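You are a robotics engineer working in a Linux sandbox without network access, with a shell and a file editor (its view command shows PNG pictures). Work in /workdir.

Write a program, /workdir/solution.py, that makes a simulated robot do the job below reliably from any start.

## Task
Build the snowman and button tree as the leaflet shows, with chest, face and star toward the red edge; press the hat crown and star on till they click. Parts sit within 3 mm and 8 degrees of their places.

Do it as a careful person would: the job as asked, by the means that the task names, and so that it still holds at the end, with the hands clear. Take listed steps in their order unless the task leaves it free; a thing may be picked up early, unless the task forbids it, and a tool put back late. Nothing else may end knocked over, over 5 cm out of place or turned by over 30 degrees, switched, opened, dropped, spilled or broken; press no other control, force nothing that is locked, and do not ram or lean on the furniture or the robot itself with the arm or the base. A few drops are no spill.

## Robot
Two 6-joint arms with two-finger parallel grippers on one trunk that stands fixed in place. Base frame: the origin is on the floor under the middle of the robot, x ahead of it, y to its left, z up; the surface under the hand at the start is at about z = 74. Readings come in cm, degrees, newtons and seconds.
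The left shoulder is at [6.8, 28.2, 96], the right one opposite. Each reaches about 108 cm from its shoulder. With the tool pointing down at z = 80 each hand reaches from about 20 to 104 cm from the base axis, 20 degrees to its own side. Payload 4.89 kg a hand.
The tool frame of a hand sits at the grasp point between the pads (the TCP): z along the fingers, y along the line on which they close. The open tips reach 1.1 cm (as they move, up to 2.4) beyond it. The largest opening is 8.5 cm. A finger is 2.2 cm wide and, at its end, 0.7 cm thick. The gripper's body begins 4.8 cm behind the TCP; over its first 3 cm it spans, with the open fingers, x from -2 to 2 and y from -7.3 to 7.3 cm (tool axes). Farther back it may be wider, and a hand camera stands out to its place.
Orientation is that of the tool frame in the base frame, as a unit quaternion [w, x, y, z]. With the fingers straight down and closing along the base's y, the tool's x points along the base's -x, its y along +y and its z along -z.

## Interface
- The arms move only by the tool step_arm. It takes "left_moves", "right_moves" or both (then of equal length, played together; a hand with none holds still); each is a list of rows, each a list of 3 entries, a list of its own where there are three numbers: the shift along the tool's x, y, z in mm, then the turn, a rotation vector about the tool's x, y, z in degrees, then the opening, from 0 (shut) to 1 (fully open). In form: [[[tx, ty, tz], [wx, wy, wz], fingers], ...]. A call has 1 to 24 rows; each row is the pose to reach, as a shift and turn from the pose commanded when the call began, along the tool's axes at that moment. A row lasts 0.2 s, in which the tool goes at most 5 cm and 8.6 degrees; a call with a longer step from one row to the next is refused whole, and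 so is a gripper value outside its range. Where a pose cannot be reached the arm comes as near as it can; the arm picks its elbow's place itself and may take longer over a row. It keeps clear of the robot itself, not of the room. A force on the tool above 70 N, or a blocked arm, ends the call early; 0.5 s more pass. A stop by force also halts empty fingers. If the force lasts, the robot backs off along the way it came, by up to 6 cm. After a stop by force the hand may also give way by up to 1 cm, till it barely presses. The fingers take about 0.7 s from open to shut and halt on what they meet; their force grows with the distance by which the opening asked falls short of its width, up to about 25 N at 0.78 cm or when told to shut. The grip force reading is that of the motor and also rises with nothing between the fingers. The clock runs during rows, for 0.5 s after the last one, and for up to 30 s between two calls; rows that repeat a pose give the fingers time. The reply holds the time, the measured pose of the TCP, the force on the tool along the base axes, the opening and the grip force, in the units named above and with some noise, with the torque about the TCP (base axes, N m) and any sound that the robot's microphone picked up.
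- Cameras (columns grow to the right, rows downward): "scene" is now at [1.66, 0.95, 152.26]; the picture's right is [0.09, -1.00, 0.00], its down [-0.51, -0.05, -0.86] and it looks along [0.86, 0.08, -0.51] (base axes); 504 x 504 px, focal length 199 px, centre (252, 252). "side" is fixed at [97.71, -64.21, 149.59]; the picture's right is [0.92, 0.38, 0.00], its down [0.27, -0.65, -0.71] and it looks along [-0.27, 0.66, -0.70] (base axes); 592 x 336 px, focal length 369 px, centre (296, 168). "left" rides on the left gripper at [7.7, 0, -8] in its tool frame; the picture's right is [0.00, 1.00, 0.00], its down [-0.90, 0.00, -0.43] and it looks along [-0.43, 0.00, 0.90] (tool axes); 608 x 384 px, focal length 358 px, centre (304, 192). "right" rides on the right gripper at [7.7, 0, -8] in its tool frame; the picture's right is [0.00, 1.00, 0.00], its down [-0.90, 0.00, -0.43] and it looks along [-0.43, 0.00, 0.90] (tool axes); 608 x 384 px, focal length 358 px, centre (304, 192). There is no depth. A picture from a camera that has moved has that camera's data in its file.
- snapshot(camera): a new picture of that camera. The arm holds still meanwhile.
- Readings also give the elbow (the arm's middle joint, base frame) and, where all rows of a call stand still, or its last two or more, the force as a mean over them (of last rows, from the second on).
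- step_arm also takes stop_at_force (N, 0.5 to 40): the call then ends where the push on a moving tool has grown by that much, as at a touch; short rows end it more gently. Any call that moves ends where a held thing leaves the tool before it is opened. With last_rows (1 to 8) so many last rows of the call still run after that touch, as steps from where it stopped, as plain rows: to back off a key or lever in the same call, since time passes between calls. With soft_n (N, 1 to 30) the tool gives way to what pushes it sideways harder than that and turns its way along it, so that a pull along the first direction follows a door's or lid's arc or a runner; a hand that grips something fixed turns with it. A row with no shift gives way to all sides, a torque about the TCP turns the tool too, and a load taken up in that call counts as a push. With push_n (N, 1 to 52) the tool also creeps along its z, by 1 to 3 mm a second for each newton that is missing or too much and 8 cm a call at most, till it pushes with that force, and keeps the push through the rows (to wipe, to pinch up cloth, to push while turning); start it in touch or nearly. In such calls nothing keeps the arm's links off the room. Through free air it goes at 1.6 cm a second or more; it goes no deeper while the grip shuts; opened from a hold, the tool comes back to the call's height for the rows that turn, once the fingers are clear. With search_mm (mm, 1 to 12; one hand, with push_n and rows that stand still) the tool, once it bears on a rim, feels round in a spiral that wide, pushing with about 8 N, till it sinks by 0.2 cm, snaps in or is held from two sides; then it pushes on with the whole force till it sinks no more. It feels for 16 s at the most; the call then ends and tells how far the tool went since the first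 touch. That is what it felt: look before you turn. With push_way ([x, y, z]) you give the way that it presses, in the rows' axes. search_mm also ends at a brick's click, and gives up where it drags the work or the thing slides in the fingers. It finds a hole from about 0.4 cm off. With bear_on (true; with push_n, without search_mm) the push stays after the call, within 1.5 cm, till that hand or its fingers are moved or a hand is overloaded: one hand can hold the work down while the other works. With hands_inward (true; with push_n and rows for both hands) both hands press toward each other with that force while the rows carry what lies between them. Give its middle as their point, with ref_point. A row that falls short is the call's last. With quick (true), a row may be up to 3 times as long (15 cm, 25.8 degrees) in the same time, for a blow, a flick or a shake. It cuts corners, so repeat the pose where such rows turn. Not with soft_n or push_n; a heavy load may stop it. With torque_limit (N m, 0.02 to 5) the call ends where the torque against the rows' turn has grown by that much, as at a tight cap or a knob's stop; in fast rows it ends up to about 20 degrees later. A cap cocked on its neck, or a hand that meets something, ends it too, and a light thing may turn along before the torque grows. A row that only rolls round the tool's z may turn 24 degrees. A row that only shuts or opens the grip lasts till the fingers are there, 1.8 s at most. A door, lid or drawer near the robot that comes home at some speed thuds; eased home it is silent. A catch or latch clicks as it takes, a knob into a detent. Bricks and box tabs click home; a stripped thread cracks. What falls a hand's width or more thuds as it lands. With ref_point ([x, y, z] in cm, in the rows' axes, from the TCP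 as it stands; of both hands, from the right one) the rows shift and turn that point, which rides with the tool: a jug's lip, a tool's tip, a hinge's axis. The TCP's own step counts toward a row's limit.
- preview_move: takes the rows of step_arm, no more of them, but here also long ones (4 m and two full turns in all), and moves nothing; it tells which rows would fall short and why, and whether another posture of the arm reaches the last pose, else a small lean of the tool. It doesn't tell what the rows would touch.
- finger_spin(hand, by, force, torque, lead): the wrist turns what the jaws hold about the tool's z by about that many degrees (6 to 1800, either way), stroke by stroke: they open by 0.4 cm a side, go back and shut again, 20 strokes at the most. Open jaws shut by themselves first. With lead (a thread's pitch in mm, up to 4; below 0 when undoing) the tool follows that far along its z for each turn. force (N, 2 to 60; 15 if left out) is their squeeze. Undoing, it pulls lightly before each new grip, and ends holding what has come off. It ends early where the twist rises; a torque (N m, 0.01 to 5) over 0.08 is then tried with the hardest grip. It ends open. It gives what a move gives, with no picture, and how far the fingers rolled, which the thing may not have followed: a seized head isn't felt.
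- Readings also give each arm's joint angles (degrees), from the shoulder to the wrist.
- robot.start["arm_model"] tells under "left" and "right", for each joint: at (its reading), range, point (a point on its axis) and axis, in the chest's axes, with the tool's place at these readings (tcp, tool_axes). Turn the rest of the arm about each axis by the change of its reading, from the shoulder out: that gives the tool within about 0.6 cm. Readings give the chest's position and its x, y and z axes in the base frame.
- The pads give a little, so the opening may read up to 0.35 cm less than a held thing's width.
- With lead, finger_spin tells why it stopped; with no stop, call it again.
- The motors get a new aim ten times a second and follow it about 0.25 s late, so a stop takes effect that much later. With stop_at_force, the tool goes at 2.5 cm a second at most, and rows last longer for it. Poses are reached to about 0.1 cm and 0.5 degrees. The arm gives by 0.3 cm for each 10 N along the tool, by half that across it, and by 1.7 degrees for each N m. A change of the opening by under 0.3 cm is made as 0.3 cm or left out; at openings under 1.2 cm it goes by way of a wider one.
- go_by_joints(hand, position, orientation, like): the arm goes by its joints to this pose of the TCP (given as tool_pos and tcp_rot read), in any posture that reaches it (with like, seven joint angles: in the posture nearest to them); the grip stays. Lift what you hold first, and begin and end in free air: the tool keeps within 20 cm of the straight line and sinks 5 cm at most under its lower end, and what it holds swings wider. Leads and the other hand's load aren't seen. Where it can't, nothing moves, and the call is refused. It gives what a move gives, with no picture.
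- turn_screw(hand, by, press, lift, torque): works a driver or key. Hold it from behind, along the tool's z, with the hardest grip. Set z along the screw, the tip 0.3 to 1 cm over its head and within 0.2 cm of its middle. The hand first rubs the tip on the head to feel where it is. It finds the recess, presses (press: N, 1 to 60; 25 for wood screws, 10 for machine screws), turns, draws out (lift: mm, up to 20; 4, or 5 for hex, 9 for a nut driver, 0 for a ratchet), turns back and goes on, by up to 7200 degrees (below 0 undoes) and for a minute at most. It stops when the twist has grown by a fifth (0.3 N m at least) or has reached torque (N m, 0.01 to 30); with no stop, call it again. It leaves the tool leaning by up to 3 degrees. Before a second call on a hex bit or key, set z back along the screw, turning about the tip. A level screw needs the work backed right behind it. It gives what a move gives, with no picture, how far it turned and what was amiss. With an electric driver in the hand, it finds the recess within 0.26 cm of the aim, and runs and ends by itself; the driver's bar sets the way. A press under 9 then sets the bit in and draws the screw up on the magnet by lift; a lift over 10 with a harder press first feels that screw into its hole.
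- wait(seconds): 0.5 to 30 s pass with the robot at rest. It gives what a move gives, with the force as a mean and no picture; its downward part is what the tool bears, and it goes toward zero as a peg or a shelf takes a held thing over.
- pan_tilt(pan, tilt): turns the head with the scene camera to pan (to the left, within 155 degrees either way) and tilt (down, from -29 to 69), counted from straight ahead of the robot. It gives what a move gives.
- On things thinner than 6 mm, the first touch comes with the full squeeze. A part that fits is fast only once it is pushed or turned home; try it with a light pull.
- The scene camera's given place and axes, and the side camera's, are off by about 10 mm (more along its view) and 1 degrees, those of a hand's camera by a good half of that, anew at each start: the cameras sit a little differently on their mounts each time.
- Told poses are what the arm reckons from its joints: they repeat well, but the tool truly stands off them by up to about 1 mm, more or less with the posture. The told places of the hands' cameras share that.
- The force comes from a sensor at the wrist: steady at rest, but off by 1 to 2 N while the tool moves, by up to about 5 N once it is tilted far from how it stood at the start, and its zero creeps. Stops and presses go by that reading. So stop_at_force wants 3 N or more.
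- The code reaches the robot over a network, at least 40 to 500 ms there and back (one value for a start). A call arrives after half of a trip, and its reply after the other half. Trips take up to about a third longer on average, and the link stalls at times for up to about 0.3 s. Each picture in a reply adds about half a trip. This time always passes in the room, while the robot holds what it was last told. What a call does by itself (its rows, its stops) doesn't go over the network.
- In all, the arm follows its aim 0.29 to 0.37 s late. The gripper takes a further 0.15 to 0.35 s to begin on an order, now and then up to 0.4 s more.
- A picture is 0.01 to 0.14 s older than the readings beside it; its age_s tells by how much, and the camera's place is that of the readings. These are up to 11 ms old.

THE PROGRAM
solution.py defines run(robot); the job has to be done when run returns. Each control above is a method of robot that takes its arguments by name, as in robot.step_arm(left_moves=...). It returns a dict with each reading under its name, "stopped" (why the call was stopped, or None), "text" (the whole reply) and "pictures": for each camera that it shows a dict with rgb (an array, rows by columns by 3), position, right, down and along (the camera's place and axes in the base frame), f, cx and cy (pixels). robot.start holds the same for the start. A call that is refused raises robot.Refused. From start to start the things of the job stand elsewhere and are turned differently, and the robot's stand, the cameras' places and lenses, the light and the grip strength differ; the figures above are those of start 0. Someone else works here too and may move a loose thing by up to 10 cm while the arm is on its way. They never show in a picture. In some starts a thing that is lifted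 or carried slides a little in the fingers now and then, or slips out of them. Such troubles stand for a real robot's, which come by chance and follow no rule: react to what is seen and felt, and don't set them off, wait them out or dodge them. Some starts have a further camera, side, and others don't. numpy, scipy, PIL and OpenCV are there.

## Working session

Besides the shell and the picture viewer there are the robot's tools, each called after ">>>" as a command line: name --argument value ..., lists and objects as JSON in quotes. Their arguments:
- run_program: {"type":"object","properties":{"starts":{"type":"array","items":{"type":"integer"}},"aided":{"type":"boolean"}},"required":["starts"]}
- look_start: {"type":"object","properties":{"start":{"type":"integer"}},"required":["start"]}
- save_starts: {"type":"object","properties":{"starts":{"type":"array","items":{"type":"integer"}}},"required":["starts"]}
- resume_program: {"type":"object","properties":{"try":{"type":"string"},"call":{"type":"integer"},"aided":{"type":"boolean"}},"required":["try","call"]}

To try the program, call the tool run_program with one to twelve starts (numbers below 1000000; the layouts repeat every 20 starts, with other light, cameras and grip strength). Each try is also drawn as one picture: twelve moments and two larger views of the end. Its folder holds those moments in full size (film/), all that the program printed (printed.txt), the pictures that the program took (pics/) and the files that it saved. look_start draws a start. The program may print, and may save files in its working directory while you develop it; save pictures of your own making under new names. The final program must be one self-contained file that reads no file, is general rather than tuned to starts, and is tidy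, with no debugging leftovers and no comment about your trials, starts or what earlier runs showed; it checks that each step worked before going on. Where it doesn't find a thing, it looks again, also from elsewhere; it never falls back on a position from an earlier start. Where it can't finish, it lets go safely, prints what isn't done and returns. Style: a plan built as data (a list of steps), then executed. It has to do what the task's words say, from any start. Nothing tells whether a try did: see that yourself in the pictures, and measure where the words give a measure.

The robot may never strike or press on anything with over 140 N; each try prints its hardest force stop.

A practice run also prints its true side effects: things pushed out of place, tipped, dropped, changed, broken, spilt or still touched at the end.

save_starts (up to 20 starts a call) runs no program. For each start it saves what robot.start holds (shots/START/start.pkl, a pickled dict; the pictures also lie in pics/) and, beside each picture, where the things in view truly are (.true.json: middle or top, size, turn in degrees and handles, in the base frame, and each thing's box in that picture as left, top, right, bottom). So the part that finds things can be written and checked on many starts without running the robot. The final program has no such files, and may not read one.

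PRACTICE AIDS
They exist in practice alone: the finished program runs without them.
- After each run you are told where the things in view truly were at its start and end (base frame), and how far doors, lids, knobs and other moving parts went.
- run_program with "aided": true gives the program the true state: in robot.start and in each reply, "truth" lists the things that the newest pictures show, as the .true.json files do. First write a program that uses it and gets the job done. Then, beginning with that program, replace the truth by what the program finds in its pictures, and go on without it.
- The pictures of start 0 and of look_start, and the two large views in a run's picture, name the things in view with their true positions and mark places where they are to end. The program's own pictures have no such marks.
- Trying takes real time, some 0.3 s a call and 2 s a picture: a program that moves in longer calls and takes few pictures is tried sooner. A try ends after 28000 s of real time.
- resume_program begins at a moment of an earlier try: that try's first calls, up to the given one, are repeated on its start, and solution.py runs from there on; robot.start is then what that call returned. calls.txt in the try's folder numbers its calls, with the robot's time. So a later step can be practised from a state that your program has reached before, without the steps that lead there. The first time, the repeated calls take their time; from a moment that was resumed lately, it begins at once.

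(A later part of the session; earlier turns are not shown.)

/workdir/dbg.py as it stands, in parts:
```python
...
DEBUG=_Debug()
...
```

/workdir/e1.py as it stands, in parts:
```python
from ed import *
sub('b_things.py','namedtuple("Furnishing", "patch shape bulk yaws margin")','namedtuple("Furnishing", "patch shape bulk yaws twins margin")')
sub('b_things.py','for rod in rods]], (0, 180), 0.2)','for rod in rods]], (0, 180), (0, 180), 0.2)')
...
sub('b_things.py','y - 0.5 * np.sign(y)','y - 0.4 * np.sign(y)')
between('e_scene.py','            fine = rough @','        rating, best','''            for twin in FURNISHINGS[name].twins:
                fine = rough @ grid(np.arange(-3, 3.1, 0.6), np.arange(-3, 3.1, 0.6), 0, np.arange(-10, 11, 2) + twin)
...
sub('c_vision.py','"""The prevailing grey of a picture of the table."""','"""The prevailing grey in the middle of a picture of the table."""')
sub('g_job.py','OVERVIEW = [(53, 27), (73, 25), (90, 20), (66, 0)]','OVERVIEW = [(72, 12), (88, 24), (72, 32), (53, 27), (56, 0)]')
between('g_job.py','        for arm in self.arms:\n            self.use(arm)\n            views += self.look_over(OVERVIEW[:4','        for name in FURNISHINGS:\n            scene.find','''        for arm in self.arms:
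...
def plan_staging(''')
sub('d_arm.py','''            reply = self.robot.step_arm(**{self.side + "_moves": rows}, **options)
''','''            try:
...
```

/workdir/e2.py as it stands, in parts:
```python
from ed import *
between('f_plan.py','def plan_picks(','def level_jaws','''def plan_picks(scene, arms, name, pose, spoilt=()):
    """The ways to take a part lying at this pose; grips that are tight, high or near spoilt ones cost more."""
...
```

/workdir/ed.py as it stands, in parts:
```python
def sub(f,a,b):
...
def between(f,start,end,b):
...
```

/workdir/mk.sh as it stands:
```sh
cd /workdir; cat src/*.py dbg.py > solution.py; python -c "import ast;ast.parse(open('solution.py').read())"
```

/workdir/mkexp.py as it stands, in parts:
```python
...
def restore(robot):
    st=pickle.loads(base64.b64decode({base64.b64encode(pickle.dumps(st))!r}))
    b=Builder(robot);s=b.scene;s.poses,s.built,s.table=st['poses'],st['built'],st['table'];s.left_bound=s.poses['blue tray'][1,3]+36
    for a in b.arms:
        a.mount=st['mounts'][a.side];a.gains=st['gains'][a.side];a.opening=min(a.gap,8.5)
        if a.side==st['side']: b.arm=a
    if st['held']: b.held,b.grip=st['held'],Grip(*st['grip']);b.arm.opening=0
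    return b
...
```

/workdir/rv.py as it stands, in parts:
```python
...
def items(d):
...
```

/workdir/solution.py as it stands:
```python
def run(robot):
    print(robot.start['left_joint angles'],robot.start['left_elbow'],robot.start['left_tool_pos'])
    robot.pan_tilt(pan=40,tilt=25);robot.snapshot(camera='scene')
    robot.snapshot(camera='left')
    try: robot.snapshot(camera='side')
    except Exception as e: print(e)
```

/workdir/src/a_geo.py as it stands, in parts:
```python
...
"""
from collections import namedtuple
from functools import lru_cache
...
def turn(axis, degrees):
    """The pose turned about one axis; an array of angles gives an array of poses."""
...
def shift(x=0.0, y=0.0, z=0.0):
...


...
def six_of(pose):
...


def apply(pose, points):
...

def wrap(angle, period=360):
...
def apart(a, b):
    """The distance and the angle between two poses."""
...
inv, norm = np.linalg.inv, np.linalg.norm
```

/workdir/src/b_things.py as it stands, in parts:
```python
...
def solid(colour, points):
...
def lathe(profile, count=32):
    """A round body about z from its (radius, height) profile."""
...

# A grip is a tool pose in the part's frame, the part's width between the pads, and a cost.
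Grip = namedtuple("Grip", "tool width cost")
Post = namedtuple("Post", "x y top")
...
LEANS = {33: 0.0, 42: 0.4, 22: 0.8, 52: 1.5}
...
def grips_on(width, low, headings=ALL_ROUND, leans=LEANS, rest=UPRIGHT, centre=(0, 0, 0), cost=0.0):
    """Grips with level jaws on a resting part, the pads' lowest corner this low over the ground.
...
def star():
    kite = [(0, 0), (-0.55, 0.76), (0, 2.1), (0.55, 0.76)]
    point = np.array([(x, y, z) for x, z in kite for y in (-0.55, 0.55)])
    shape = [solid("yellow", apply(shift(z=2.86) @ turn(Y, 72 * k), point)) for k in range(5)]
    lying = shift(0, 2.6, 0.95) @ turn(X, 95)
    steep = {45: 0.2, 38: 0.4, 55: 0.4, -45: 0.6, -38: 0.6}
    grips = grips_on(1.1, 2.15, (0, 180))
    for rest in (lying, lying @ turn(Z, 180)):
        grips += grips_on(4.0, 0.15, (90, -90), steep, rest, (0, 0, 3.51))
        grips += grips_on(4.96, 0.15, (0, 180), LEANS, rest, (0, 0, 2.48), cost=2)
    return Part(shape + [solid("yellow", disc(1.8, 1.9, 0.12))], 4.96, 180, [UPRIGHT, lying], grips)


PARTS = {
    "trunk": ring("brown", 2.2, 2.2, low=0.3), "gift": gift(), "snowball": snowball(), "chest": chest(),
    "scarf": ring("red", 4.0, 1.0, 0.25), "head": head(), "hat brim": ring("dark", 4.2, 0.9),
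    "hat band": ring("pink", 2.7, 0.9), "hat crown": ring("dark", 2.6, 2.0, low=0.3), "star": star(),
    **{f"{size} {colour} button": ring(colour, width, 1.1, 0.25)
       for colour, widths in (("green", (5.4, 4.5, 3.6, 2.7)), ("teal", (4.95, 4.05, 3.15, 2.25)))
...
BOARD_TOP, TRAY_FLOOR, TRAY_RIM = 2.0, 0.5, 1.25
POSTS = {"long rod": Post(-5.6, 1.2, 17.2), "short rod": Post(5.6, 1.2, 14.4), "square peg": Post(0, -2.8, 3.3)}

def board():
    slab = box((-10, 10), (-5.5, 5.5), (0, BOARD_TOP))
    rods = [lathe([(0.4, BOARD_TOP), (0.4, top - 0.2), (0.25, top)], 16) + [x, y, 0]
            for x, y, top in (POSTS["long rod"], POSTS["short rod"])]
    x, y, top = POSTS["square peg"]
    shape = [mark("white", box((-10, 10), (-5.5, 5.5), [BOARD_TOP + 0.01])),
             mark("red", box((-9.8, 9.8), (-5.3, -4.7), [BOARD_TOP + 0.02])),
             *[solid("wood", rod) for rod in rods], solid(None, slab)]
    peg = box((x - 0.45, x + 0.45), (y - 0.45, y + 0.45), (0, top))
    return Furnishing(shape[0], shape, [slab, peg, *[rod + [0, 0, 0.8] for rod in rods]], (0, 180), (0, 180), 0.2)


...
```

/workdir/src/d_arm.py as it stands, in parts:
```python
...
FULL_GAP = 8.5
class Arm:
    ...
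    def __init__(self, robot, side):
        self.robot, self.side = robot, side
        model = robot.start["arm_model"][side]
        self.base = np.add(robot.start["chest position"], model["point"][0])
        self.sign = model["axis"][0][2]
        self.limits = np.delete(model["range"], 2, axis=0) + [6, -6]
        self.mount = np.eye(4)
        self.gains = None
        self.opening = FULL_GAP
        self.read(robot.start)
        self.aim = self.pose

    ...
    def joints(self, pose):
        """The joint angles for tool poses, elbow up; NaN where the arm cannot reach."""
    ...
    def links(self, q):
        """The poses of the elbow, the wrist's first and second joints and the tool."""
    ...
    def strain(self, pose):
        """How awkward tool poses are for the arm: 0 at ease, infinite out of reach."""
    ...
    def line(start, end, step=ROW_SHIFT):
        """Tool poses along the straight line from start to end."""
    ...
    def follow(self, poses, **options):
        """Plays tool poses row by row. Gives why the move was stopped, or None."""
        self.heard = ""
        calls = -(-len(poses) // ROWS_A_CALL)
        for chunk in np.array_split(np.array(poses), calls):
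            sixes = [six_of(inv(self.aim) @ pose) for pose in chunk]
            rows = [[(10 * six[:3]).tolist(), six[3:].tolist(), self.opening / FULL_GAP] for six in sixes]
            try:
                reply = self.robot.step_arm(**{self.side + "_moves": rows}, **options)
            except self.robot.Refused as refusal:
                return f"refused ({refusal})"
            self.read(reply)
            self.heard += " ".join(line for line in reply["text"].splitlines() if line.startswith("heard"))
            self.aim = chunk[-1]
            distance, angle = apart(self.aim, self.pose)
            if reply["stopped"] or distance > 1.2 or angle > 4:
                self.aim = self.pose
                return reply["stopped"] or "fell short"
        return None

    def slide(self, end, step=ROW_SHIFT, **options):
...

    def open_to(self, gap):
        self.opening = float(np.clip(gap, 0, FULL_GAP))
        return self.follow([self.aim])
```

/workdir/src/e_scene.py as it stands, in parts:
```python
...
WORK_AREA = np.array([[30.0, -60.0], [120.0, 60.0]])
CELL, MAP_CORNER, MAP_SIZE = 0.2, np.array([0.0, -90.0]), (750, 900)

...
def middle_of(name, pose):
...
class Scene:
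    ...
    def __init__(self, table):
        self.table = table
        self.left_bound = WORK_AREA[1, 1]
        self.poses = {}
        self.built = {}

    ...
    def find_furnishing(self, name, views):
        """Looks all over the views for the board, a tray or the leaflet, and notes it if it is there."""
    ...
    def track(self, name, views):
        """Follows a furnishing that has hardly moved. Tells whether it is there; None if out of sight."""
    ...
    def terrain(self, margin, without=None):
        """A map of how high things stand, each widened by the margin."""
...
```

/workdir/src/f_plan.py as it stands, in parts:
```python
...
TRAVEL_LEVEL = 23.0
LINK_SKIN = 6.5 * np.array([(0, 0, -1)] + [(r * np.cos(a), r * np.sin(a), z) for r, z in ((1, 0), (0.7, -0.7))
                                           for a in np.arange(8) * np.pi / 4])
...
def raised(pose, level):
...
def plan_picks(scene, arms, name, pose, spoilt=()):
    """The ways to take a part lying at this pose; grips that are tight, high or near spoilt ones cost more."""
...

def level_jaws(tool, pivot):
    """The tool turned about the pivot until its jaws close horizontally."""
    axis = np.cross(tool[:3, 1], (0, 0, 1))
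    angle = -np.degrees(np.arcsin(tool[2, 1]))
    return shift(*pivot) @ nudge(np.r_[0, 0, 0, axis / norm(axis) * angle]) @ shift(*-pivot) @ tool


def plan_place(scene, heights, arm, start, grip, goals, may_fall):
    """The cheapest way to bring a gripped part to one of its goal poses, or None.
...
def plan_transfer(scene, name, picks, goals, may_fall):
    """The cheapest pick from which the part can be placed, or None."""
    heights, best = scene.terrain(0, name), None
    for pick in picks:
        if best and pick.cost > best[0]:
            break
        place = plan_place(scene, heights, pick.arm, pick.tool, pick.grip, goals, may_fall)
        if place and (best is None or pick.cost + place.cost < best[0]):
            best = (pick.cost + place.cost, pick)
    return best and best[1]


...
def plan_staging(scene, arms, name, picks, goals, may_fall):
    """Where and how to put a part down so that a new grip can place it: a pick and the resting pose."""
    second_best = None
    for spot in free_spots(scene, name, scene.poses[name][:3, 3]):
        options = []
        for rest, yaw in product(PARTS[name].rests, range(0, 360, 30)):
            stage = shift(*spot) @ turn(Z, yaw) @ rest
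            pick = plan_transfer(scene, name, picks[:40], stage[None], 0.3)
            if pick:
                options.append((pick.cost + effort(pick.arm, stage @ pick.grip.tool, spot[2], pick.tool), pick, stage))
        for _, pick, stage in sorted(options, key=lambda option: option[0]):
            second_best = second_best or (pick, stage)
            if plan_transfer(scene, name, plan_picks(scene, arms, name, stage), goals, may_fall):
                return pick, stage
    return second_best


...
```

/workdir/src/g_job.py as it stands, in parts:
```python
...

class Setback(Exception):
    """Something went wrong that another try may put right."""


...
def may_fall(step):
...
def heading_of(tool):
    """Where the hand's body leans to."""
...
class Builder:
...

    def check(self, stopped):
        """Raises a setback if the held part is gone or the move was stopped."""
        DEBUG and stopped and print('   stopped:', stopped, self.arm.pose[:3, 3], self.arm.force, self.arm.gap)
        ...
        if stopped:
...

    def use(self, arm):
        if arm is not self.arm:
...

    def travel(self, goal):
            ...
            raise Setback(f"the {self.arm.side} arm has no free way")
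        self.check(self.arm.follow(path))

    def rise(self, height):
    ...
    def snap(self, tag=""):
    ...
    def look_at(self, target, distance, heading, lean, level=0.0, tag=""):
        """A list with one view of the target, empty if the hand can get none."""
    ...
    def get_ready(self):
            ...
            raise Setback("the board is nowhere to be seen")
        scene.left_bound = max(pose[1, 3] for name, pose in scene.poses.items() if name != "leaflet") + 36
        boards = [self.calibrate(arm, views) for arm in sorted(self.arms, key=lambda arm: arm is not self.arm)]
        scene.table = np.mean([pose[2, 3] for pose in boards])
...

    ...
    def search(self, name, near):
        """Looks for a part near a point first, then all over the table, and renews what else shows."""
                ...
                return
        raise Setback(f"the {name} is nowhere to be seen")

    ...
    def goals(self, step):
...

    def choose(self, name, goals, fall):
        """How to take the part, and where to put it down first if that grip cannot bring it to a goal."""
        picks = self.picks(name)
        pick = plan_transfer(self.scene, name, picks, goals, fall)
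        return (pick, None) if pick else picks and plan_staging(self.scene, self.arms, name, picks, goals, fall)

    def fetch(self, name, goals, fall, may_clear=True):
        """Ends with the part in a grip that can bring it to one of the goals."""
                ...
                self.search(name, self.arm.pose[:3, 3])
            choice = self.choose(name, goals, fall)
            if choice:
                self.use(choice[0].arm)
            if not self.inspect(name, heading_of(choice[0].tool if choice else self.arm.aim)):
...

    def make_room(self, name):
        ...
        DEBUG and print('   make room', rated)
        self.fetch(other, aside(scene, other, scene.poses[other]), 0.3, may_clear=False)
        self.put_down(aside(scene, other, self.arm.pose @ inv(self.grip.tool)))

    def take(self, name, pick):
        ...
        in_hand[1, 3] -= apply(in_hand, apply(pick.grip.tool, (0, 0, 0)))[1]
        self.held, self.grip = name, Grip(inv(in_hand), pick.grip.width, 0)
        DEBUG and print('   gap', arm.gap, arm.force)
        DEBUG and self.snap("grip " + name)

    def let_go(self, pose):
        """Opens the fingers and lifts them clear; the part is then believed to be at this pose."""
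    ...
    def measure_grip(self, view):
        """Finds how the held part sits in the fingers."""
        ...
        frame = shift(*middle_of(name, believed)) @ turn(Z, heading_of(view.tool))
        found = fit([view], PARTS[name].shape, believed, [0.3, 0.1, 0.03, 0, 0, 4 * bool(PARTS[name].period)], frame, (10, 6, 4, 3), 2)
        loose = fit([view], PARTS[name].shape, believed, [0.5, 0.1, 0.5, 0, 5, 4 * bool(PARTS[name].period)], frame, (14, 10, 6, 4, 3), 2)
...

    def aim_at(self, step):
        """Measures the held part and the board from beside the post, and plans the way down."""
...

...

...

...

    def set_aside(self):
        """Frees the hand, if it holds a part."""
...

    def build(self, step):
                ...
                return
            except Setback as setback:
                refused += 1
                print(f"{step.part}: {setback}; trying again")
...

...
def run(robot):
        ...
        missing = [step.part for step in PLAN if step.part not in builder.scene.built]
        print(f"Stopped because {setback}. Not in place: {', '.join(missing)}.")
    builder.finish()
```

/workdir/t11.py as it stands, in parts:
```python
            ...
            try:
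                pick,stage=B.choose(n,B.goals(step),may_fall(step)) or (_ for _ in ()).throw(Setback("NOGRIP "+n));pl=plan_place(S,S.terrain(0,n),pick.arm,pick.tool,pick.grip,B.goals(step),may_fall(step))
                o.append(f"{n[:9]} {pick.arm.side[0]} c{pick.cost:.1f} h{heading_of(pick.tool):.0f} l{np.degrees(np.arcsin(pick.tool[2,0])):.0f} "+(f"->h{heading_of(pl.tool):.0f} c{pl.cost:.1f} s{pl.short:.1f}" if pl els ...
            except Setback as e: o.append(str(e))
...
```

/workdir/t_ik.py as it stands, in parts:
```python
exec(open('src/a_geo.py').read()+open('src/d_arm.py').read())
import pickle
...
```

View /workdir/v/a.png

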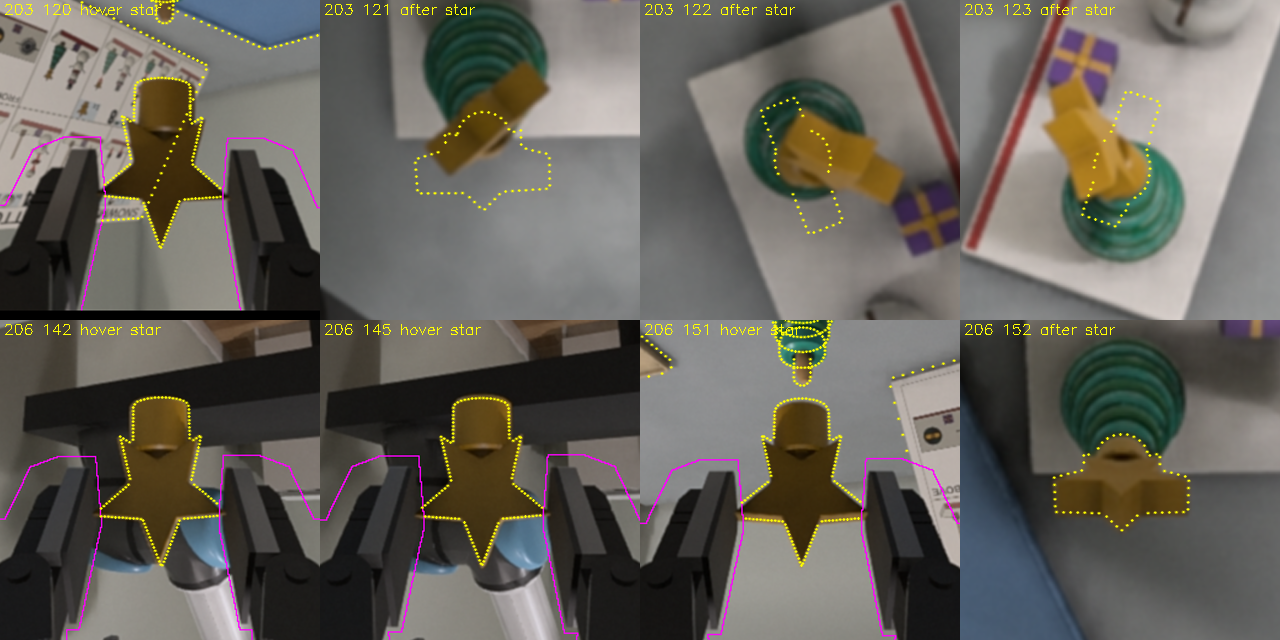

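```bash
cd /workdir; cat > e3.py <<'EOF'
from ed import *
sub('b_things.py','''and a cost.
Grip = namedtuple("Grip", "tool width cost")''','''a cost, and whether
# it is firm enough to fit the part with.
Grip = namedtuple("Grip", "tool width cost firm", defaults=[True])''')
sub('b_things.py','''        grips += grips_on(4.0, 0.15, (90, -90), steep, rest, (0, 0, 3.51))
        grips += grips_on(4.96, 0.15, (0, 180), LEANS, rest, (0, 0, 2.48), cost=2)
''','''        by_points = grips_on(4.0, 0.15, (90, -90), steep, rest, (0, 0, 3.51))
        by_ends = grips_on(4.96, 0.15, (0, 180), LEANS, rest, (0, 0, 2.48), cost=2)
        grips += [grip._replace(firm=False) for grip in by_points + by_ends]
''')
sub('b_things.py','''    rods = [lathe([(0.4, BOARD_TOP), (0.4, top - 0.2), (0.25, top)], 16) + [x, y, 0]
            for x, y, top in (POSTS["long rod"], POSTS["short rod"])]
''','''    rods = [rod(top - BOARD_TOP) + [x, y, top] for x, y, top in (POSTS["long rod"], POSTS["short rod"])]
''')
sub('b_things.py','*[solid("wood", rod) for rod in rods]','*[solid("wood", points) for points in rods]')
sub('b_things.py','*[rod + [0, 0, 0.8] for rod in rods]','*[points + [0, 0, 0.8] for points in rods]')
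sub('b_things.py','def board():','''def rod(length):
    """A rod with its tapered tip at the origin."""
    return lathe([(0.4, -length), (0.4, -0.35), (0.21, 0)], 16)


ROD_TIP = [solid("wood", rod(1.6)), solid(None, lathe([(0.9, -1.3), (0.9, -1.2)], 8))]


def board():''')
sub('e_scene.py','self.left_bound = WORK_AREA[1, 1]','self.left_bound = LEFT_BOUND')
sub('e_scene.py','CELL, MAP_CORNER','''# A wall stands to the left: the arm keeps within this bound at first, then within so far of the blue tray's middle.
LEFT_BOUND, TRAY_TO_BOUND = 53.0, 29.5
CELL, MAP_CORNER''')
sub('g_job.py','''        scene.left_bound = max(pose[1, 3] for name, pose in scene.poses.items() if name != "leaflet") + 36
''','''        if "blue tray" in scene.poses:
            scene.left_bound = max(scene.poses["blue tray"][1, 3] + TRAY_TO_BOUND, LEFT_BOUND)
''')
sub('f_plan.py','''    heights, best = scene.terrain(0, name), None
    for pick in picks:''','''    heights, best = scene.terrain(0, name), None
    for pick in picks:''')
sub('f_plan.py','''            if plan_transfer(scene, name, plan_picks(scene, arms, name, stage), goals, may_fall):''',
'''            if plan_transfer(scene, name, firm(plan_picks(scene, arms, name, stage)), goals, may_fall):''')
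sub('f_plan.py','def level_jaws(','''def firm(picks):
    return [pick for pick in picks if pick.grip.firm]


def level_jaws(''')
sub('g_job.py','pick = plan_transfer(self.scene, name, picks, goals, fall)','pick = plan_transfer(self.scene, name, picks if aside_only else firm(picks), goals, fall)')
sub('g_job.py','def choose(self, name, goals, fall):','def choose(self, name, goals, fall, aside_only):')
sub('g_job.py','def fetch(self, name, goals, fall, may_clear=True):','def fetch(self, name, goals, fall, aside_only=False):')
sub('g_job.py','''            choice = self.choose(name, goals, fall)
            if choice:''','''            choice = self.choose(name, goals, fall, aside_only)
            if choice:''')
sub('g_job.py','''            choice = self.choose(name, goals, fall)
            if not choice:
                if not may_clear:''','''            choice = self.choose(name, goals, fall, aside_only)
            if not choice:
                if aside_only:''')
sub('g_job.py','may_clear=False','aside_only=True')
sub('g_job.py','Grip(inv(in_hand), pick.grip.width, 0)','pick.grip._replace(tool=inv(in_hand))')
sub('g_job.py','''        DEBUG and self.snap("grip " + name)
''','')
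sub('g_job.py','''        self.check(self.arm.follow(path))
''','''        start, stopped = self.arm.aim, self.arm.follow(path)
        if stopped and not self.lost_grip():
            DEBUG and print('   blocked at', self.arm.pose[:3, 3], self.arm.joints(self.arm.pose).round())
            self.retrace([start] + path)
        self.check(stopped)

    def retrace(self, path):
        """Backs off along a path on which the arm was stopped, and keeps it farther from the wall if that was near."""
        arm = self.arm
        leftmost = arm.links(arm.joints(arm.pose))[1][1, 3] + LINK_RADIUS
        if leftmost > self.scene.left_bound - 3:
            self.scene.left_bound = leftmost - 3
        reached = np.argmin([distance + angle / 2 for distance, angle in (apart(arm.pose, pose) for pose in path)])
        for pose in path[max(reached - 2, 0):reached][::-1]:
            arm.slide(pose)
''')
sub('f_plan.py','LINK_SKIN = 6.5 * np.array','LINK_RADIUS = 6.5\nLINK_SKIN = LINK_RADIUS * np.array')
between('g_job.py','    def check(self, stopped):','    def use(','''    def lost_grip(self):
        return bool(self.held) and self.arm.gap < min(0.5 * self.grip.width, 0.8)

    def check(self, stopped):
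        """Raises a setback if the held part is gone or the move was stopped."""
        DEBUG and stopped and print('   stopped:', stopped[:90], self.arm.pose[:3, 3], self.arm.force, self.arm.gap)
        if self.lost_grip():
            name, self.held = self.held, None
            raise Setback(f"the {name} slipped out of the fingers")
        if stopped:
            raise Setback(f"the {self.arm.side} arm {stopped.split(';')[0]}")

''')
sub('g_job.py','''        raise Setback(f"the {name} is nowhere to be seen")''','''        raise Impasse(f"the {name} is nowhere to be seen")''')
sub('g_job.py','''class Setback(Exception):
    """Something went wrong that another try may put right."""
''','''class Impasse(Exception):
    """The job cannot go on."""


class Setback(Impasse):
    """Something went wrong that another try may put right."""
''')
sub('g_job.py','''    except Setback as setback:
        missing''','''    except Impasse as impasse:
        missing''')
sub('g_job.py','Stopped because {setback}','Stopped because {impasse}')
sub('g_job.py','''[0.3, 0.1, 0.03, 0, 0, 4 *''','''[0.3, 0.2, 0.03, 0, 0, 4 *''')
between('g_job.py','    def aim_at(self, step):','    def set_aside(','''    def plan_down(self, step):
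        scene, arm = self.scene, self.arm
        place = plan_place(scene, scene.terrain(0), arm, arm.aim, self.grip, self.goals(step), may_fall(step))
        if place is None:
            raise Setback(f"the {step.part} cannot be placed in this grip")
        return place

    def aim_at(self, step):
        """Measures the held part and its post in one picture, and plans the way down."""
        scene, arm, post = self.scene, self.arm, POSTS[step.post]
        level = scene.table + TRAVEL_LEVEL
        for attempt in range(3):
            tool = self.plan_down(step).tool
            hovers = [raised(shift(*apply(turn(Z, heading_of(tool)), (back, 0, 0))) @ tool, level) for back in (5, 4, 0)]
            self.travel(next((hover for hover in hovers if np.isfinite(arm.strain(hover))), hovers[-1]))
            view = self.snap("hover " + step.part)
            self.measure_grip(view)
            before = scene.poses["board"]
            if not scene.track("board", [view]):
                self.find_board(heading_of(tool))
            if apart(before, scene.poses["board"])[0] < 1:
                break
        else:
            raise Setback("the board does not stay where it was seen")
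        if step.post == "square peg":
            self.travel(shift(z=post.top) @ self.plan_down(step).tool)
            view = self.snap("low " + step.part)
            self.measure_grip(view)
            scene.track("board", [view])
        else:
            tip = scene.poses["board"] @ shift(*post)
            found = fit([view], ROD_TIP, tip, [0.1, 0.1, 0, 0, 0, 0], reaches=(3, 2, 2))
            DEBUG and print('   tip', round(found.support, 2), found.points, turn(Z, -heading_of(tool))[:2, :2] @ (found.pose - tip)[:2, 3])
            if found.support > 0.7 and found.points >= 6:
                scene.poses["board"] = found.pose @ inv(shift(*post))
        return self.plan_down(step)

    def find_board(self, heading):
        """Finds the board again from wider views."""
        scene = self.scene
        for attempt in range(4):
            views = self.look_at(apply(scene.poses["board"], (0, 0, 4)), 36 + 4 * attempt, heading + 50 * attempt, 20,
                                 scene.table + TRAVEL_LEVEL, "reboard")
            for view in views:
                if self.held:
                    self.measure_grip(view)
                if not scene.track("board", views):
                    scene.find_furnishing("board", views)
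                if scene.track("board", views):
                    return
        raise Setback("the board is not where it was")

    def lower(self, tool, depth):
        """Lowers the held part over its post toward this tool pose, giving way where it catches.

        Gives the pose as corrected by that, and how far above it the hand ended.
        """
        arm = self.arm
        self.travel(shift(z=depth + 1.2) @ tool)
        self.check(arm.rest_at(arm.aim))
        calm, lag = arm.force, ((arm.aim - arm.pose) @ inv(self.grip.tool))[:2, 3]
        tool = shift(*lag) @ tool
        for force in (7, 7, 10, 10, 13):
            stopped = arm.slide(shift(z=0.05) @ tool, 0.5, stop_at_force=force)
            self.check(None)
            left = arm.pose[2, 3] - tool[2, 3]
            DEBUG and print('   down', bool(stopped), 'left', round(left, 2), 'of', round(depth, 2), turn(Z, -heading_of(tool))[:3, :3] @ (arm.force - calm), 'lag', turn(Z, -heading_of(tool))[:2, :2] @ lag)
            if not stopped or left < 0.35 or arm.clicked:
                break
            arm.rest_at(shift(z=left - 0.2) @ tool)
            push = (arm.force - calm)[:2]
            DEBUG and print('   feel', turn(Z, -heading_of(tool))[:3, :3] @ (arm.force - calm))
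            tool = shift(*(0.07 * push / max(norm(push), 1))) @ tool
            arm.slide(shift(z=left + 0.5) @ tool)
        return tool, left

    def fit_on(self, step):
        """Lowers the held part over its post, presses it home if it clicks, and lets go."""
        arm, scene = self.arm, self.scene
        place = self.aim_at(step)
        depth = scene.table + POSTS[step.post].top - place.part[2, 3] - place.short
        DEBUG and print('   place', step.part, 'heading', heading_of(place.tool).round(), 'lean', np.degrees(np.arcsin(place.tool[2, 0])).round(), 'short', round(place.short, 2), 'cost', round(place.cost, 1))
        arm.clicked = False
        tool, left = self.lower(place.tool, depth)
        if left > 0.35 and not arm.clicked:
            DEBUG and self.snap("stuck " + step.part)
            self.check(arm.slide(shift(z=depth + 1.2) @ tool))
            raise Setback(f"the {step.part} stuck {left:.1f} cm above its place")
        if step.clicks:
            self.press(step, tool)
        self.let_go(place.part)
        scene.built[step.part] = inv(scene.poses["board"]) @ scene.poses.pop(step.part)

    def press(self, step, tool):
        """Presses the held part down, harder each time, until it clicks."""
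        arm = self.arm
        for force in (12, 20, 28, 38):
            if arm.clicked:
                break
            stopped = arm.slide(shift(z=-force / 30 - 0.1) @ tool, 0.15, stop_at_force=force)
            DEBUG and print('   press', force, bool(stopped), round(arm.pose[2, 3] - tool[2, 3], 2), arm.force)
            self.check(None)
        if not arm.clicked:
            self.check(arm.slide(shift(z=3) @ tool, 0.5, stop_at_force=5))
            raise Setback(f"the {step.part} did not click")
        arm.slide(shift(z=0.05) @ tool)

    def verify(self, step):
        """Looks whether the part sits in its place; if not, it counts as loose again."""
        scene, name, part = self.scene, step.part, PARTS[step.part]
        heading, misplaced = heading_of(self.arm.aim), None
        for turned, lean in ((0, -5), (70, 5), (-70, 20)):
            for view in self.look_at(middle_of(name, scene.pose(name)), 25, heading + turned, lean, scene.table + 21,
                                     "after " + name):
                if scene.track("board", [view]) is False:
                    self.find_board(heading)
                seat = scene.pose(name)
                for yaw in range(0, max(part.period, 1), 20):
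                    found = fit([view], part.shape, seat @ turn(Z, yaw), [0.08, 0.08, 0.5, 0, 0, 8 * bool(part.period)],
                                None, (8, 5, 3, 2), 1.6)
                    *_, high, _, _, twist = six_of(inv(seat) @ found.pose)
                    DEBUG and (yaw == 0 or found.support > 0.7) and print('   verify', name, round(found.support, 2), found.points, six_of(inv(seat) @ found.pose).round(2))
                    if found.support > 0.5 and abs(high) < 0.6 and abs(wrap(twist, part.period or 360)) < 5:
                        return
                    if found.support > (misplaced.support if misplaced else 0.7):
                        misplaced = found
        if step.clicks:
            print(f"The {name} clicked, but the pictures do not confirm how it sits.")
            return
        del scene.built[name]
        if misplaced:
            scene.poses[name] = misplaced.pose
        raise Setback(f"the {name} does not sit as it should")

''')
sub('d_arm.py','''        self.heard = ""
''','')
sub('d_arm.py','''            self.heard += " ".join(line for line in reply["text"].splitlines() if line.startswith("heard"))
''','''            self.clicked |= bool(re.search(r"^heard.*(snap|click)", reply["text"], re.MULTILINE))
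''')
sub('d_arm.py','''        self.opening = FULL_GAP
''','''        self.opening = FULL_GAP
        self.clicked = False
''')
sub('d_arm.py','''    def open_to(''','''    def rest_at(self, pose):
        """Goes to a pose close by and stays, so that the force is read as a mean."""
        return self.follow([pose] * 4)

    def open_to(''')
sub('d_arm.py','return f"refused ({refusal})"','return f"was refused a move ({refusal})"')
sub('a_geo.py','from collections import','import re\nfrom collections import')
EOF
python e3.py; sh mk.sh; sed -i "s/s.left_bound=s.poses\['blue tray'\]\[1,3\]+36/s.left_bound=s.poses['blue tray'][1,3]+29.5/" mkexp.py
sed -i "s/\[1,3\]+36/[1,3]+29.5/; s/may_fall(step)) or (_/may_fall(step),False) or (_/; s/if pl else 'STAGE'/if stage is None else f'STAGE {tilt_of(stage):.0f}'/" t11.py; python t11.py | sed 's/ [0-9.]*s |/ |/g' | grep -o "gift.*hat crown[^|]*\|small tea.*"
```

```text
gift l c0.7 h-88 l33 ->h-174 c0.3 s0.0 | snowball l c0.7 h50 l33 ->h46 c0.7 s1.1 | chest l c0.8 h-88 l33 ->h-84 c0.2 s0.1 | scarf l c0.7 h-70 l33 ->h-124 c0.2 s0.0 | head l c0.7 h2 l33 ->h6 c0.2 s0.0 | hat brim l c0.7 h50 l33 ->h56 c0.1 s0.0 | hat band l c0.8 h-90 l33 ->h-114 c0.1 s0.0 | hat crown l c0.7 h40 l33 ->h56 c0.2 s0.0 
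small tea l c0.8 h70 l33 ->h66 c0.1 s0.0 | star r c0.6 h52 l44 STAGE 95 7.0s
gift l c0.8 h5 l33 ->h-258 c0.6 s0.0 | snowball l c0.7 h40 l33 ->h52 c0.7 s1.1 | chest l c0.8 h-86 l33 ->h-168 c0.4 s0.1 | scarf l c0.7 h-70 l33 ->h-138 c0.2 s0.0 | head r c0.7 h5 l33 ->h-78 c0.3 s0.0 | hat brim r c0.7 h-50 l33 ->h-58 c0.1 s0.0 | hat band l c0.8 h-90 l33 ->h-138 c0.1 s0.0 | hat crown l c0.7 h40 l33 ->h62 c0.2 s0.0 
small tea r c0.8 h-220 l33 ->h-248 c0.2 s0.0 | star r c0.8 h-225 l46 STAGE 95 7.5s
gift l c0.8 h-93 l33 ->h-141 c0.2 s0.0 | snowball l c0.8 h60 l33 ->h59 c0.7 s1.1 | chest l c1.0 h-237 l33 ->h-231 c0.2 s0.0 | scarf l c0.7 h-70 l33 ->h-101 c0.2 s0.0 | head l c0.8 h-2 l33 ->h39 c0.2 s0.0 | hat brim l c0.8 h70 l33 ->h69 c0.1 s0.0 | hat band l c0.8 h-90 l33 ->h-141 c0.1 s0.0 | hat crown l c0.7 h60 l33 ->h59 c0.1 s0.0 
small tea l c0.8 h80 l33 ->h69 c0.1 s0.0 | star r c0.6 h-109 l33 STAGE 0 7.4s
gift l c0.8 h0 l33 ->h-27 c0.3 s0.0 | snowball l c0.8 h-90 l33 ->h-107 c0.7 s1.1 | chest l c0.8 h-90 l33 ->h63 c0.8 s0.1 | scarf l c0.7 h-70 l33 ->h-117 c0.2 s0.0 | head l c0.9 h12 l33 ->h-195 c0.9 s0.0 | hat brim l c0.7 h70 l33 ->h63 c0.1 s0.0 | hat band l c0.8 h-40 l33 ->h-37 c0.2 s0.0 | hat crown l c0.7 h60 l33 ->h53 c0.2 s0.0 
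small tea l c3.1 h20 l33 ->h-7 c0.1 s0.0 | star r c1.4 h-264 l45 STAGE 95 7.6s
gift l c0.8 h-96 l33 ->h-181 c0.3 s0.0 | snowball l c0.7 h60 l33 ->h59 c0.7 s1.1 | chest l c0.8 h-96 l33 ->h-91 c0.2 s0.1 | scarf l c0.7 h-70 l33 ->h-121 c0.2 s0.0 | head l c0.9 h6 l33 ->h11 c0.3 s0.0 | hat brim l c0.8 h60 l33 ->h69 c0.1 s0.0 | hat band l c0.8 h-30 l33 ->h-71 c0.1 s0.0 | hat crown l c0.7 h40 l33 ->h59 c0.2 s0.0 
small tea l c1.0 h-250 l33 ->h-261 c0.1 s0.0 1.2s
```

```bash
cd /workdir; sed -i 's/grips_on(1.1, 2.15, (0, 180))/grips_on(1.1, 2.35, (0, 180))/' src/b_things.py; sh mk.sh; python t11.py | grep -o "| star.*"
```

```text
| star r c0.8 h-128 l46 STAGE 0 1.5s
| star r c0.8 h-225 l46 STAGE 0 0.6s
| star r c0.6 h-109 l33 ->h-51 c0.3 s0.0 0.1s
| star r c1.4 h-264 l45 STAGE 0 0.7s
```

>>> run_program --starts '[209,211,214,217]'

```text
start 209: the program ran to its end; ended at 772 s after 410 calls; force stops 0; side effects: none; picture: runs/014_start209/film.png
truly, at the start (base frame, cm): snow board middle [62.3, -1.5, 82.6], turned 8.0 degrees; large snowball middle [65.0, 28.0, 76.7], turned -89.0 degrees; snowman chest middle [74.7, 26.2, 76.3], turned 9.0 degrees; scarf ring middle [55.6, 36.3, 75.0], turned -89.0 degrees; snowman head middle [55.3, 19.3, 76.0], turned -89.0 degrees; hat brim middle [65.1, 19.5, 74.9], turned -89.0 degrees; hat band middle [77.4, 34.1, 74.9], turned 96.0 degrees; tree trunk middle [63.5, -24.4, 75.6], turned -92.0 degrees; widest green tree button middle [63.3, -32.9, 75.0], turned -92.0 degrees; widest teal tree button middle [54.3, -24.1, 75.0], turned -92.0 degrees; large green tree button middle [72.7, -24.6, 75.0], turned -92.0 degrees; large teal tree button middle [53.9, -41.1, 75.0], turned -92.0 degrees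; medium green tree button middle [81.6, -22.1, 74.5], turned 178.0 degrees; medium teal tree button middle [63.1, -41.4, 75.0], turned -92.0 degrees; small green tree button middle [54.1, -32.6, 75.0], turned -92.0 degrees; small teal tree button middle [74.3, 19.6, 75.0], turned -89.0 degrees
truly, at the end (base frame, cm): snow board middle [62.9, -1.4, 82.6], turned 9.0 degrees; large snowball middle [57.3, -1.1, 78.2], turned -92.0 degrees; snowman chest middle [57.3, -1.1, 82.2], turned 9.0 degrees; scarf ring middle [57.2, -1.1, 84.6], turned -119.0 degrees; snowman head middle [57.4, -1.7, 86.6], turned 9.0 degrees; hat brim middle [57.2, -1.1, 88.5], turned -109.0 degrees; hat band middle [57.2, -1.1, 89.4], turned 50.0 degrees; tree trunk middle [68.3, 0.6, 77.1], turned -84.0 degrees; widest green tree button middle [68.2, 0.6, 78.7], turned -73.0 degrees; widest teal tree button middle [68.2, 0.6, 79.8], turned -94.0 degrees; large green tree button middle [68.3, 0.6, 80.9], turned -84.0 degrees; large teal tree button middle [68.2, 0.6, 82.0], turned -82.0 degrees; medium green tree button middle [68.2, 0.6, 83.1], turned -155.0 degrees; medium teal tree button middle [68.3, 0.6, 84.2], turned -62.0 degrees; small green tree button middle [68.3, 0.6, 85.3], turned -85.0 degrees; small teal tree button middle [68.3, 0.6, 86.4], turned -111.0 degrees
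hat band: the hat band is no longer under the fingers; trying again (t 311.8 call 169)
star: the star stuck 0.4 cm above its place; trying again (t 711.0 call 372)
star: the star stuck 0.4 cm above its place; trying again (t 723.7 call 382)
The snowman and the tree are built. (t 765.3 call 408)

start 211: the program ran to its end; ended at 705 s after 351 calls; force stops 0; side effects: none; picture: runs/014_start211/film.png
truly, at the start (base frame, cm): snow board middle [72.9, 3.9, 82.6], turned -161.0 degrees; large snowball middle [69.2, 30.1, 76.7], turned -87.0 degrees; snowman chest middle [79.8, 30.5, 76.3], turned -87.0 degrees; scarf ring middle [59.6, 38.1, 75.0], turned -87.0 degrees; snowman head middle [59.9, 21.1, 76.0], turned -87.0 degrees; hat brim middle [69.7, 21.6, 74.9], turned -87.0 degrees; hat band middle [78.0, 39.1, 74.9], turned -87.0 degrees; tree trunk middle [69.5, -15.7, 75.6], turned -90.0 degrees; widest green tree button middle [69.5, -24.2, 75.0], turned -90.0 degrees; widest teal tree button middle [60.3, -15.7, 75.0], turned -90.0 degrees; large green tree button middle [92.5, -15.0, 74.5], turned 82.0 degrees; large teal tree button middle [60.3, -32.7, 75.0], turned -90.0 degrees; medium green tree button middle [81.0, -14.0, 75.0], turned 126.0 degrees; medium teal tree button middle [69.5, -32.7, 75.0], turned -90.0 degrees; small green tree button middle [60.3, -24.2, 75.0], turned -90.0 degrees; small teal tree button middle [80.1, 20.1, 75.0], turned 147.0 degrees
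truly, at the end (base frame, cm): snow board middle [73.2, 3.8, 82.6], turned -160.0 degrees; large snowball middle [79.0, 4.7, 78.2], turned -87.0 degrees; snowman chest middle [78.8, 4.6, 82.2], turned -159.0 degrees; scarf ring middle [78.9, 4.7, 84.6], turned -136.0 degrees; snowman head middle [78.6, 5.3, 86.6], turned -160.0 degrees; hat brim middle [78.9, 4.7, 88.5], turned -118.0 degrees; hat band middle [78.9, 4.7, 89.4], turned -137.0 degrees; tree trunk middle [68.4, 0.9, 77.1], turned -61.0 degrees; widest green tree button middle [68.4, 0.8, 78.7], turned -70.0 degrees; widest teal tree button middle [68.4, 0.8, 79.8], turned -89.0 degrees; large green tree button middle [68.4, 0.8, 80.9], turned 122.0 degrees; large teal tree button middle [68.4, 0.9, 82.0], turned -70.0 degrees; medium green tree button middle [68.4, 0.8, 83.1], turned 146.0 degrees; medium teal tree button middle [68.4, 0.8, 84.2], turned -60.0 degrees; small green tree button middle [68.4, 0.8, 85.3], turned -81.0 degrees; small teal tree button middle [68.4, 0.7, 86.4], turned 129.0 degrees
The snowman and the tree are built. (t 701.0 call 350)

start 214: the program ran to its end; ended at 692 s after 342 calls; force stops 0; side effects: none; picture: runs/014_start214/film.png
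truly, at the start (base frame, cm): snow board middle [55.7, -1.2, 82.6], turned 25.0 degrees; large snowball middle [55.5, 23.9, 76.7], turned -91.0 degrees; snowman chest middle [64.7, 23.8, 76.3], turned -91.0 degrees; scarf ring middle [46.4, 32.5, 75.0], turned -91.0 degrees; snowman head middle [45.6, 15.5, 76.0], turned -91.0 degrees; hat brim middle [55.4, 15.4, 74.9], turned -91.0 degrees; hat band middle [64.8, 32.3, 74.9], turned -91.0 degrees; tree trunk middle [53.2, -19.9, 75.6], turned -94.0 degrees; widest green tree button middle [52.6, -28.4, 75.0], turned -94.0 degrees; widest teal tree button middle [44.0, -19.3, 75.0], turned -94.0 degrees; large green tree button middle [76.9, -14.3, 74.5], turned 7.0 degrees; large teal tree button middle [42.9, -36.3, 75.0], turned -94.0 degrees; medium green tree button middle [64.0, -39.4, 75.0], turned -5.0 degrees; medium teal tree button middle [52.1, -36.9, 75.0], turned -94.0 degrees; small green tree button middle [43.4, -27.8, 75.0], turned -94.0 degrees; small teal tree button middle [67.9, 12.4, 75.0], turned -62.0 degrees
truly, at the end (base frame, cm): snow board middle [55.7, -1.2, 82.6], turned 25.0 degrees; large snowball middle [50.2, -2.5, 78.2], turned -93.0 degrees; snowman chest middle [50.2, -2.6, 82.2], turned 25.0 degrees; scarf ring middle [50.1, -2.6, 84.6], turned -95.0 degrees; snowman head middle [50.4, -3.2, 86.6], turned 25.0 degrees; hat brim middle [50.1, -2.5, 88.5], turned -115.0 degrees; hat band middle [50.2, -2.5, 89.4], turned -96.0 degrees; tree trunk middle [60.3, 2.2, 77.1], turned -67.0 degrees; widest green tree button middle [60.2, 2.2, 78.7], turned -79.0 degrees; widest teal tree button middle [60.2, 2.2, 79.8], turned -99.0 degrees; large green tree button middle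 [60.3, 2.3, 80.9], turned 31.0 degrees; large teal tree button middle [60.2, 2.2, 82.0], turned -89.0 degrees; medium green tree button middle [60.4, 2.3, 83.1], turned 30.0 degrees; medium teal tree button middle [60.3, 2.2, 84.2], turned -49.0 degrees; small green tree button middle [60.3, 2.2, 85.3], turned -49.0 degrees; small teal tree button middle [60.3, 2.2, 86.4], turned -87.0 degrees
The snowman and the tree are built. (t 688.1 call 341)

start 217: the program ran to its end; ended at 772 s after 422 calls; force stops 0; side effects: none; picture: runs/014_start217/film.png
truly, at the start (base frame, cm): snow board middle [67.6, 2.4, 82.6], turned 1.0 degrees; large snowball middle [64.6, 30.6, 76.7], turned -93.0 degrees; snowman chest middle [75.1, 27.4, 76.3], turned -1.0 degrees; scarf ring middle [55.8, 39.5, 75.0], turned -93.0 degrees; snowman head middle [54.3, 22.6, 76.0], turned -93.0 degrees; hat brim middle [64.2, 22.1, 74.9], turned -93.0 degrees; hat band middle [76.6, 35.8, 74.9], turned 74.0 degrees; tree trunk middle [61.8, -16.9, 75.6], turned -84.0 degrees; widest green tree button middle [62.6, -25.4, 75.0], turned -84.0 degrees; widest teal tree button middle [52.6, -17.8, 75.0], turned -84.0 degrees; large green tree button middle [73.0, -18.0, 75.0], turned -44.0 degrees; large teal tree button middle [54.3, -34.7, 75.0], turned -84.0 degrees; medium green tree button middle [88.7, -11.7, 74.5], turned 125.0 degrees; medium teal tree button middle [63.5, -33.8, 75.0], turned -84.0 degrees; small green tree button middle [53.5, -26.3, 75.0], turned -84.0 degrees; small teal tree button middle [73.3, 21.7, 75.0], turned -93.0 degrees
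truly, at the end (base frame, cm): snow board middle [67.7, 2.5, 82.6], turned 2.0 degrees; large snowball middle [62.2, 3.5, 78.2], turned -87.0 degrees; snowman chest middle [62.1, 3.6, 82.2], turned 2.0 degrees; scarf ring middle [62.2, 3.5, 84.6], turned -132.0 degrees; snowman head middle [62.1, 2.9, 86.6], turned 1.0 degrees; hat brim middle [62.1, 3.5, 88.5], turned -110.0 degrees; hat band middle [62.1, 3.5, 89.4], turned 36.0 degrees; tree trunk middle [73.3, 3.9, 77.1], turned -93.0 degrees; widest green tree button middle [73.3, 3.9, 78.7], turned -93.0 degrees; widest teal tree button middle [73.3, 3.8, 79.8], turned -113.0 degrees; large green tree button middle [73.3, 3.9, 80.9], turned -32.0 degrees; large teal tree button middle [73.3, 3.9, 82.0], turned -74.0 degrees; medium green tree button middle [73.3, 3.9, 83.1], turned 157.0 degrees; medium teal tree button middle [73.3, 3.9, 84.2], turned -93.0 degrees; small green tree button middle [73.3, 4.0, 85.3], turned -87.0 degrees; small teal tree button middle [73.3, 3.9, 86.4], turned -111.0 degrees
star: the star stuck 0.4 cm above its place; trying again (t 656.3 call 350)
star: the star stuck 0.4 cm above its place; trying again (t 672.2 call 363)
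star: the star stuck 0.4 cm above its place; trying again (t 703.8 call 383)
star: the star stuck 0.4 cm above its place; trying again (t 715.8 call 393)
The snowman and the tree are built. (t 766.4 call 421)
```

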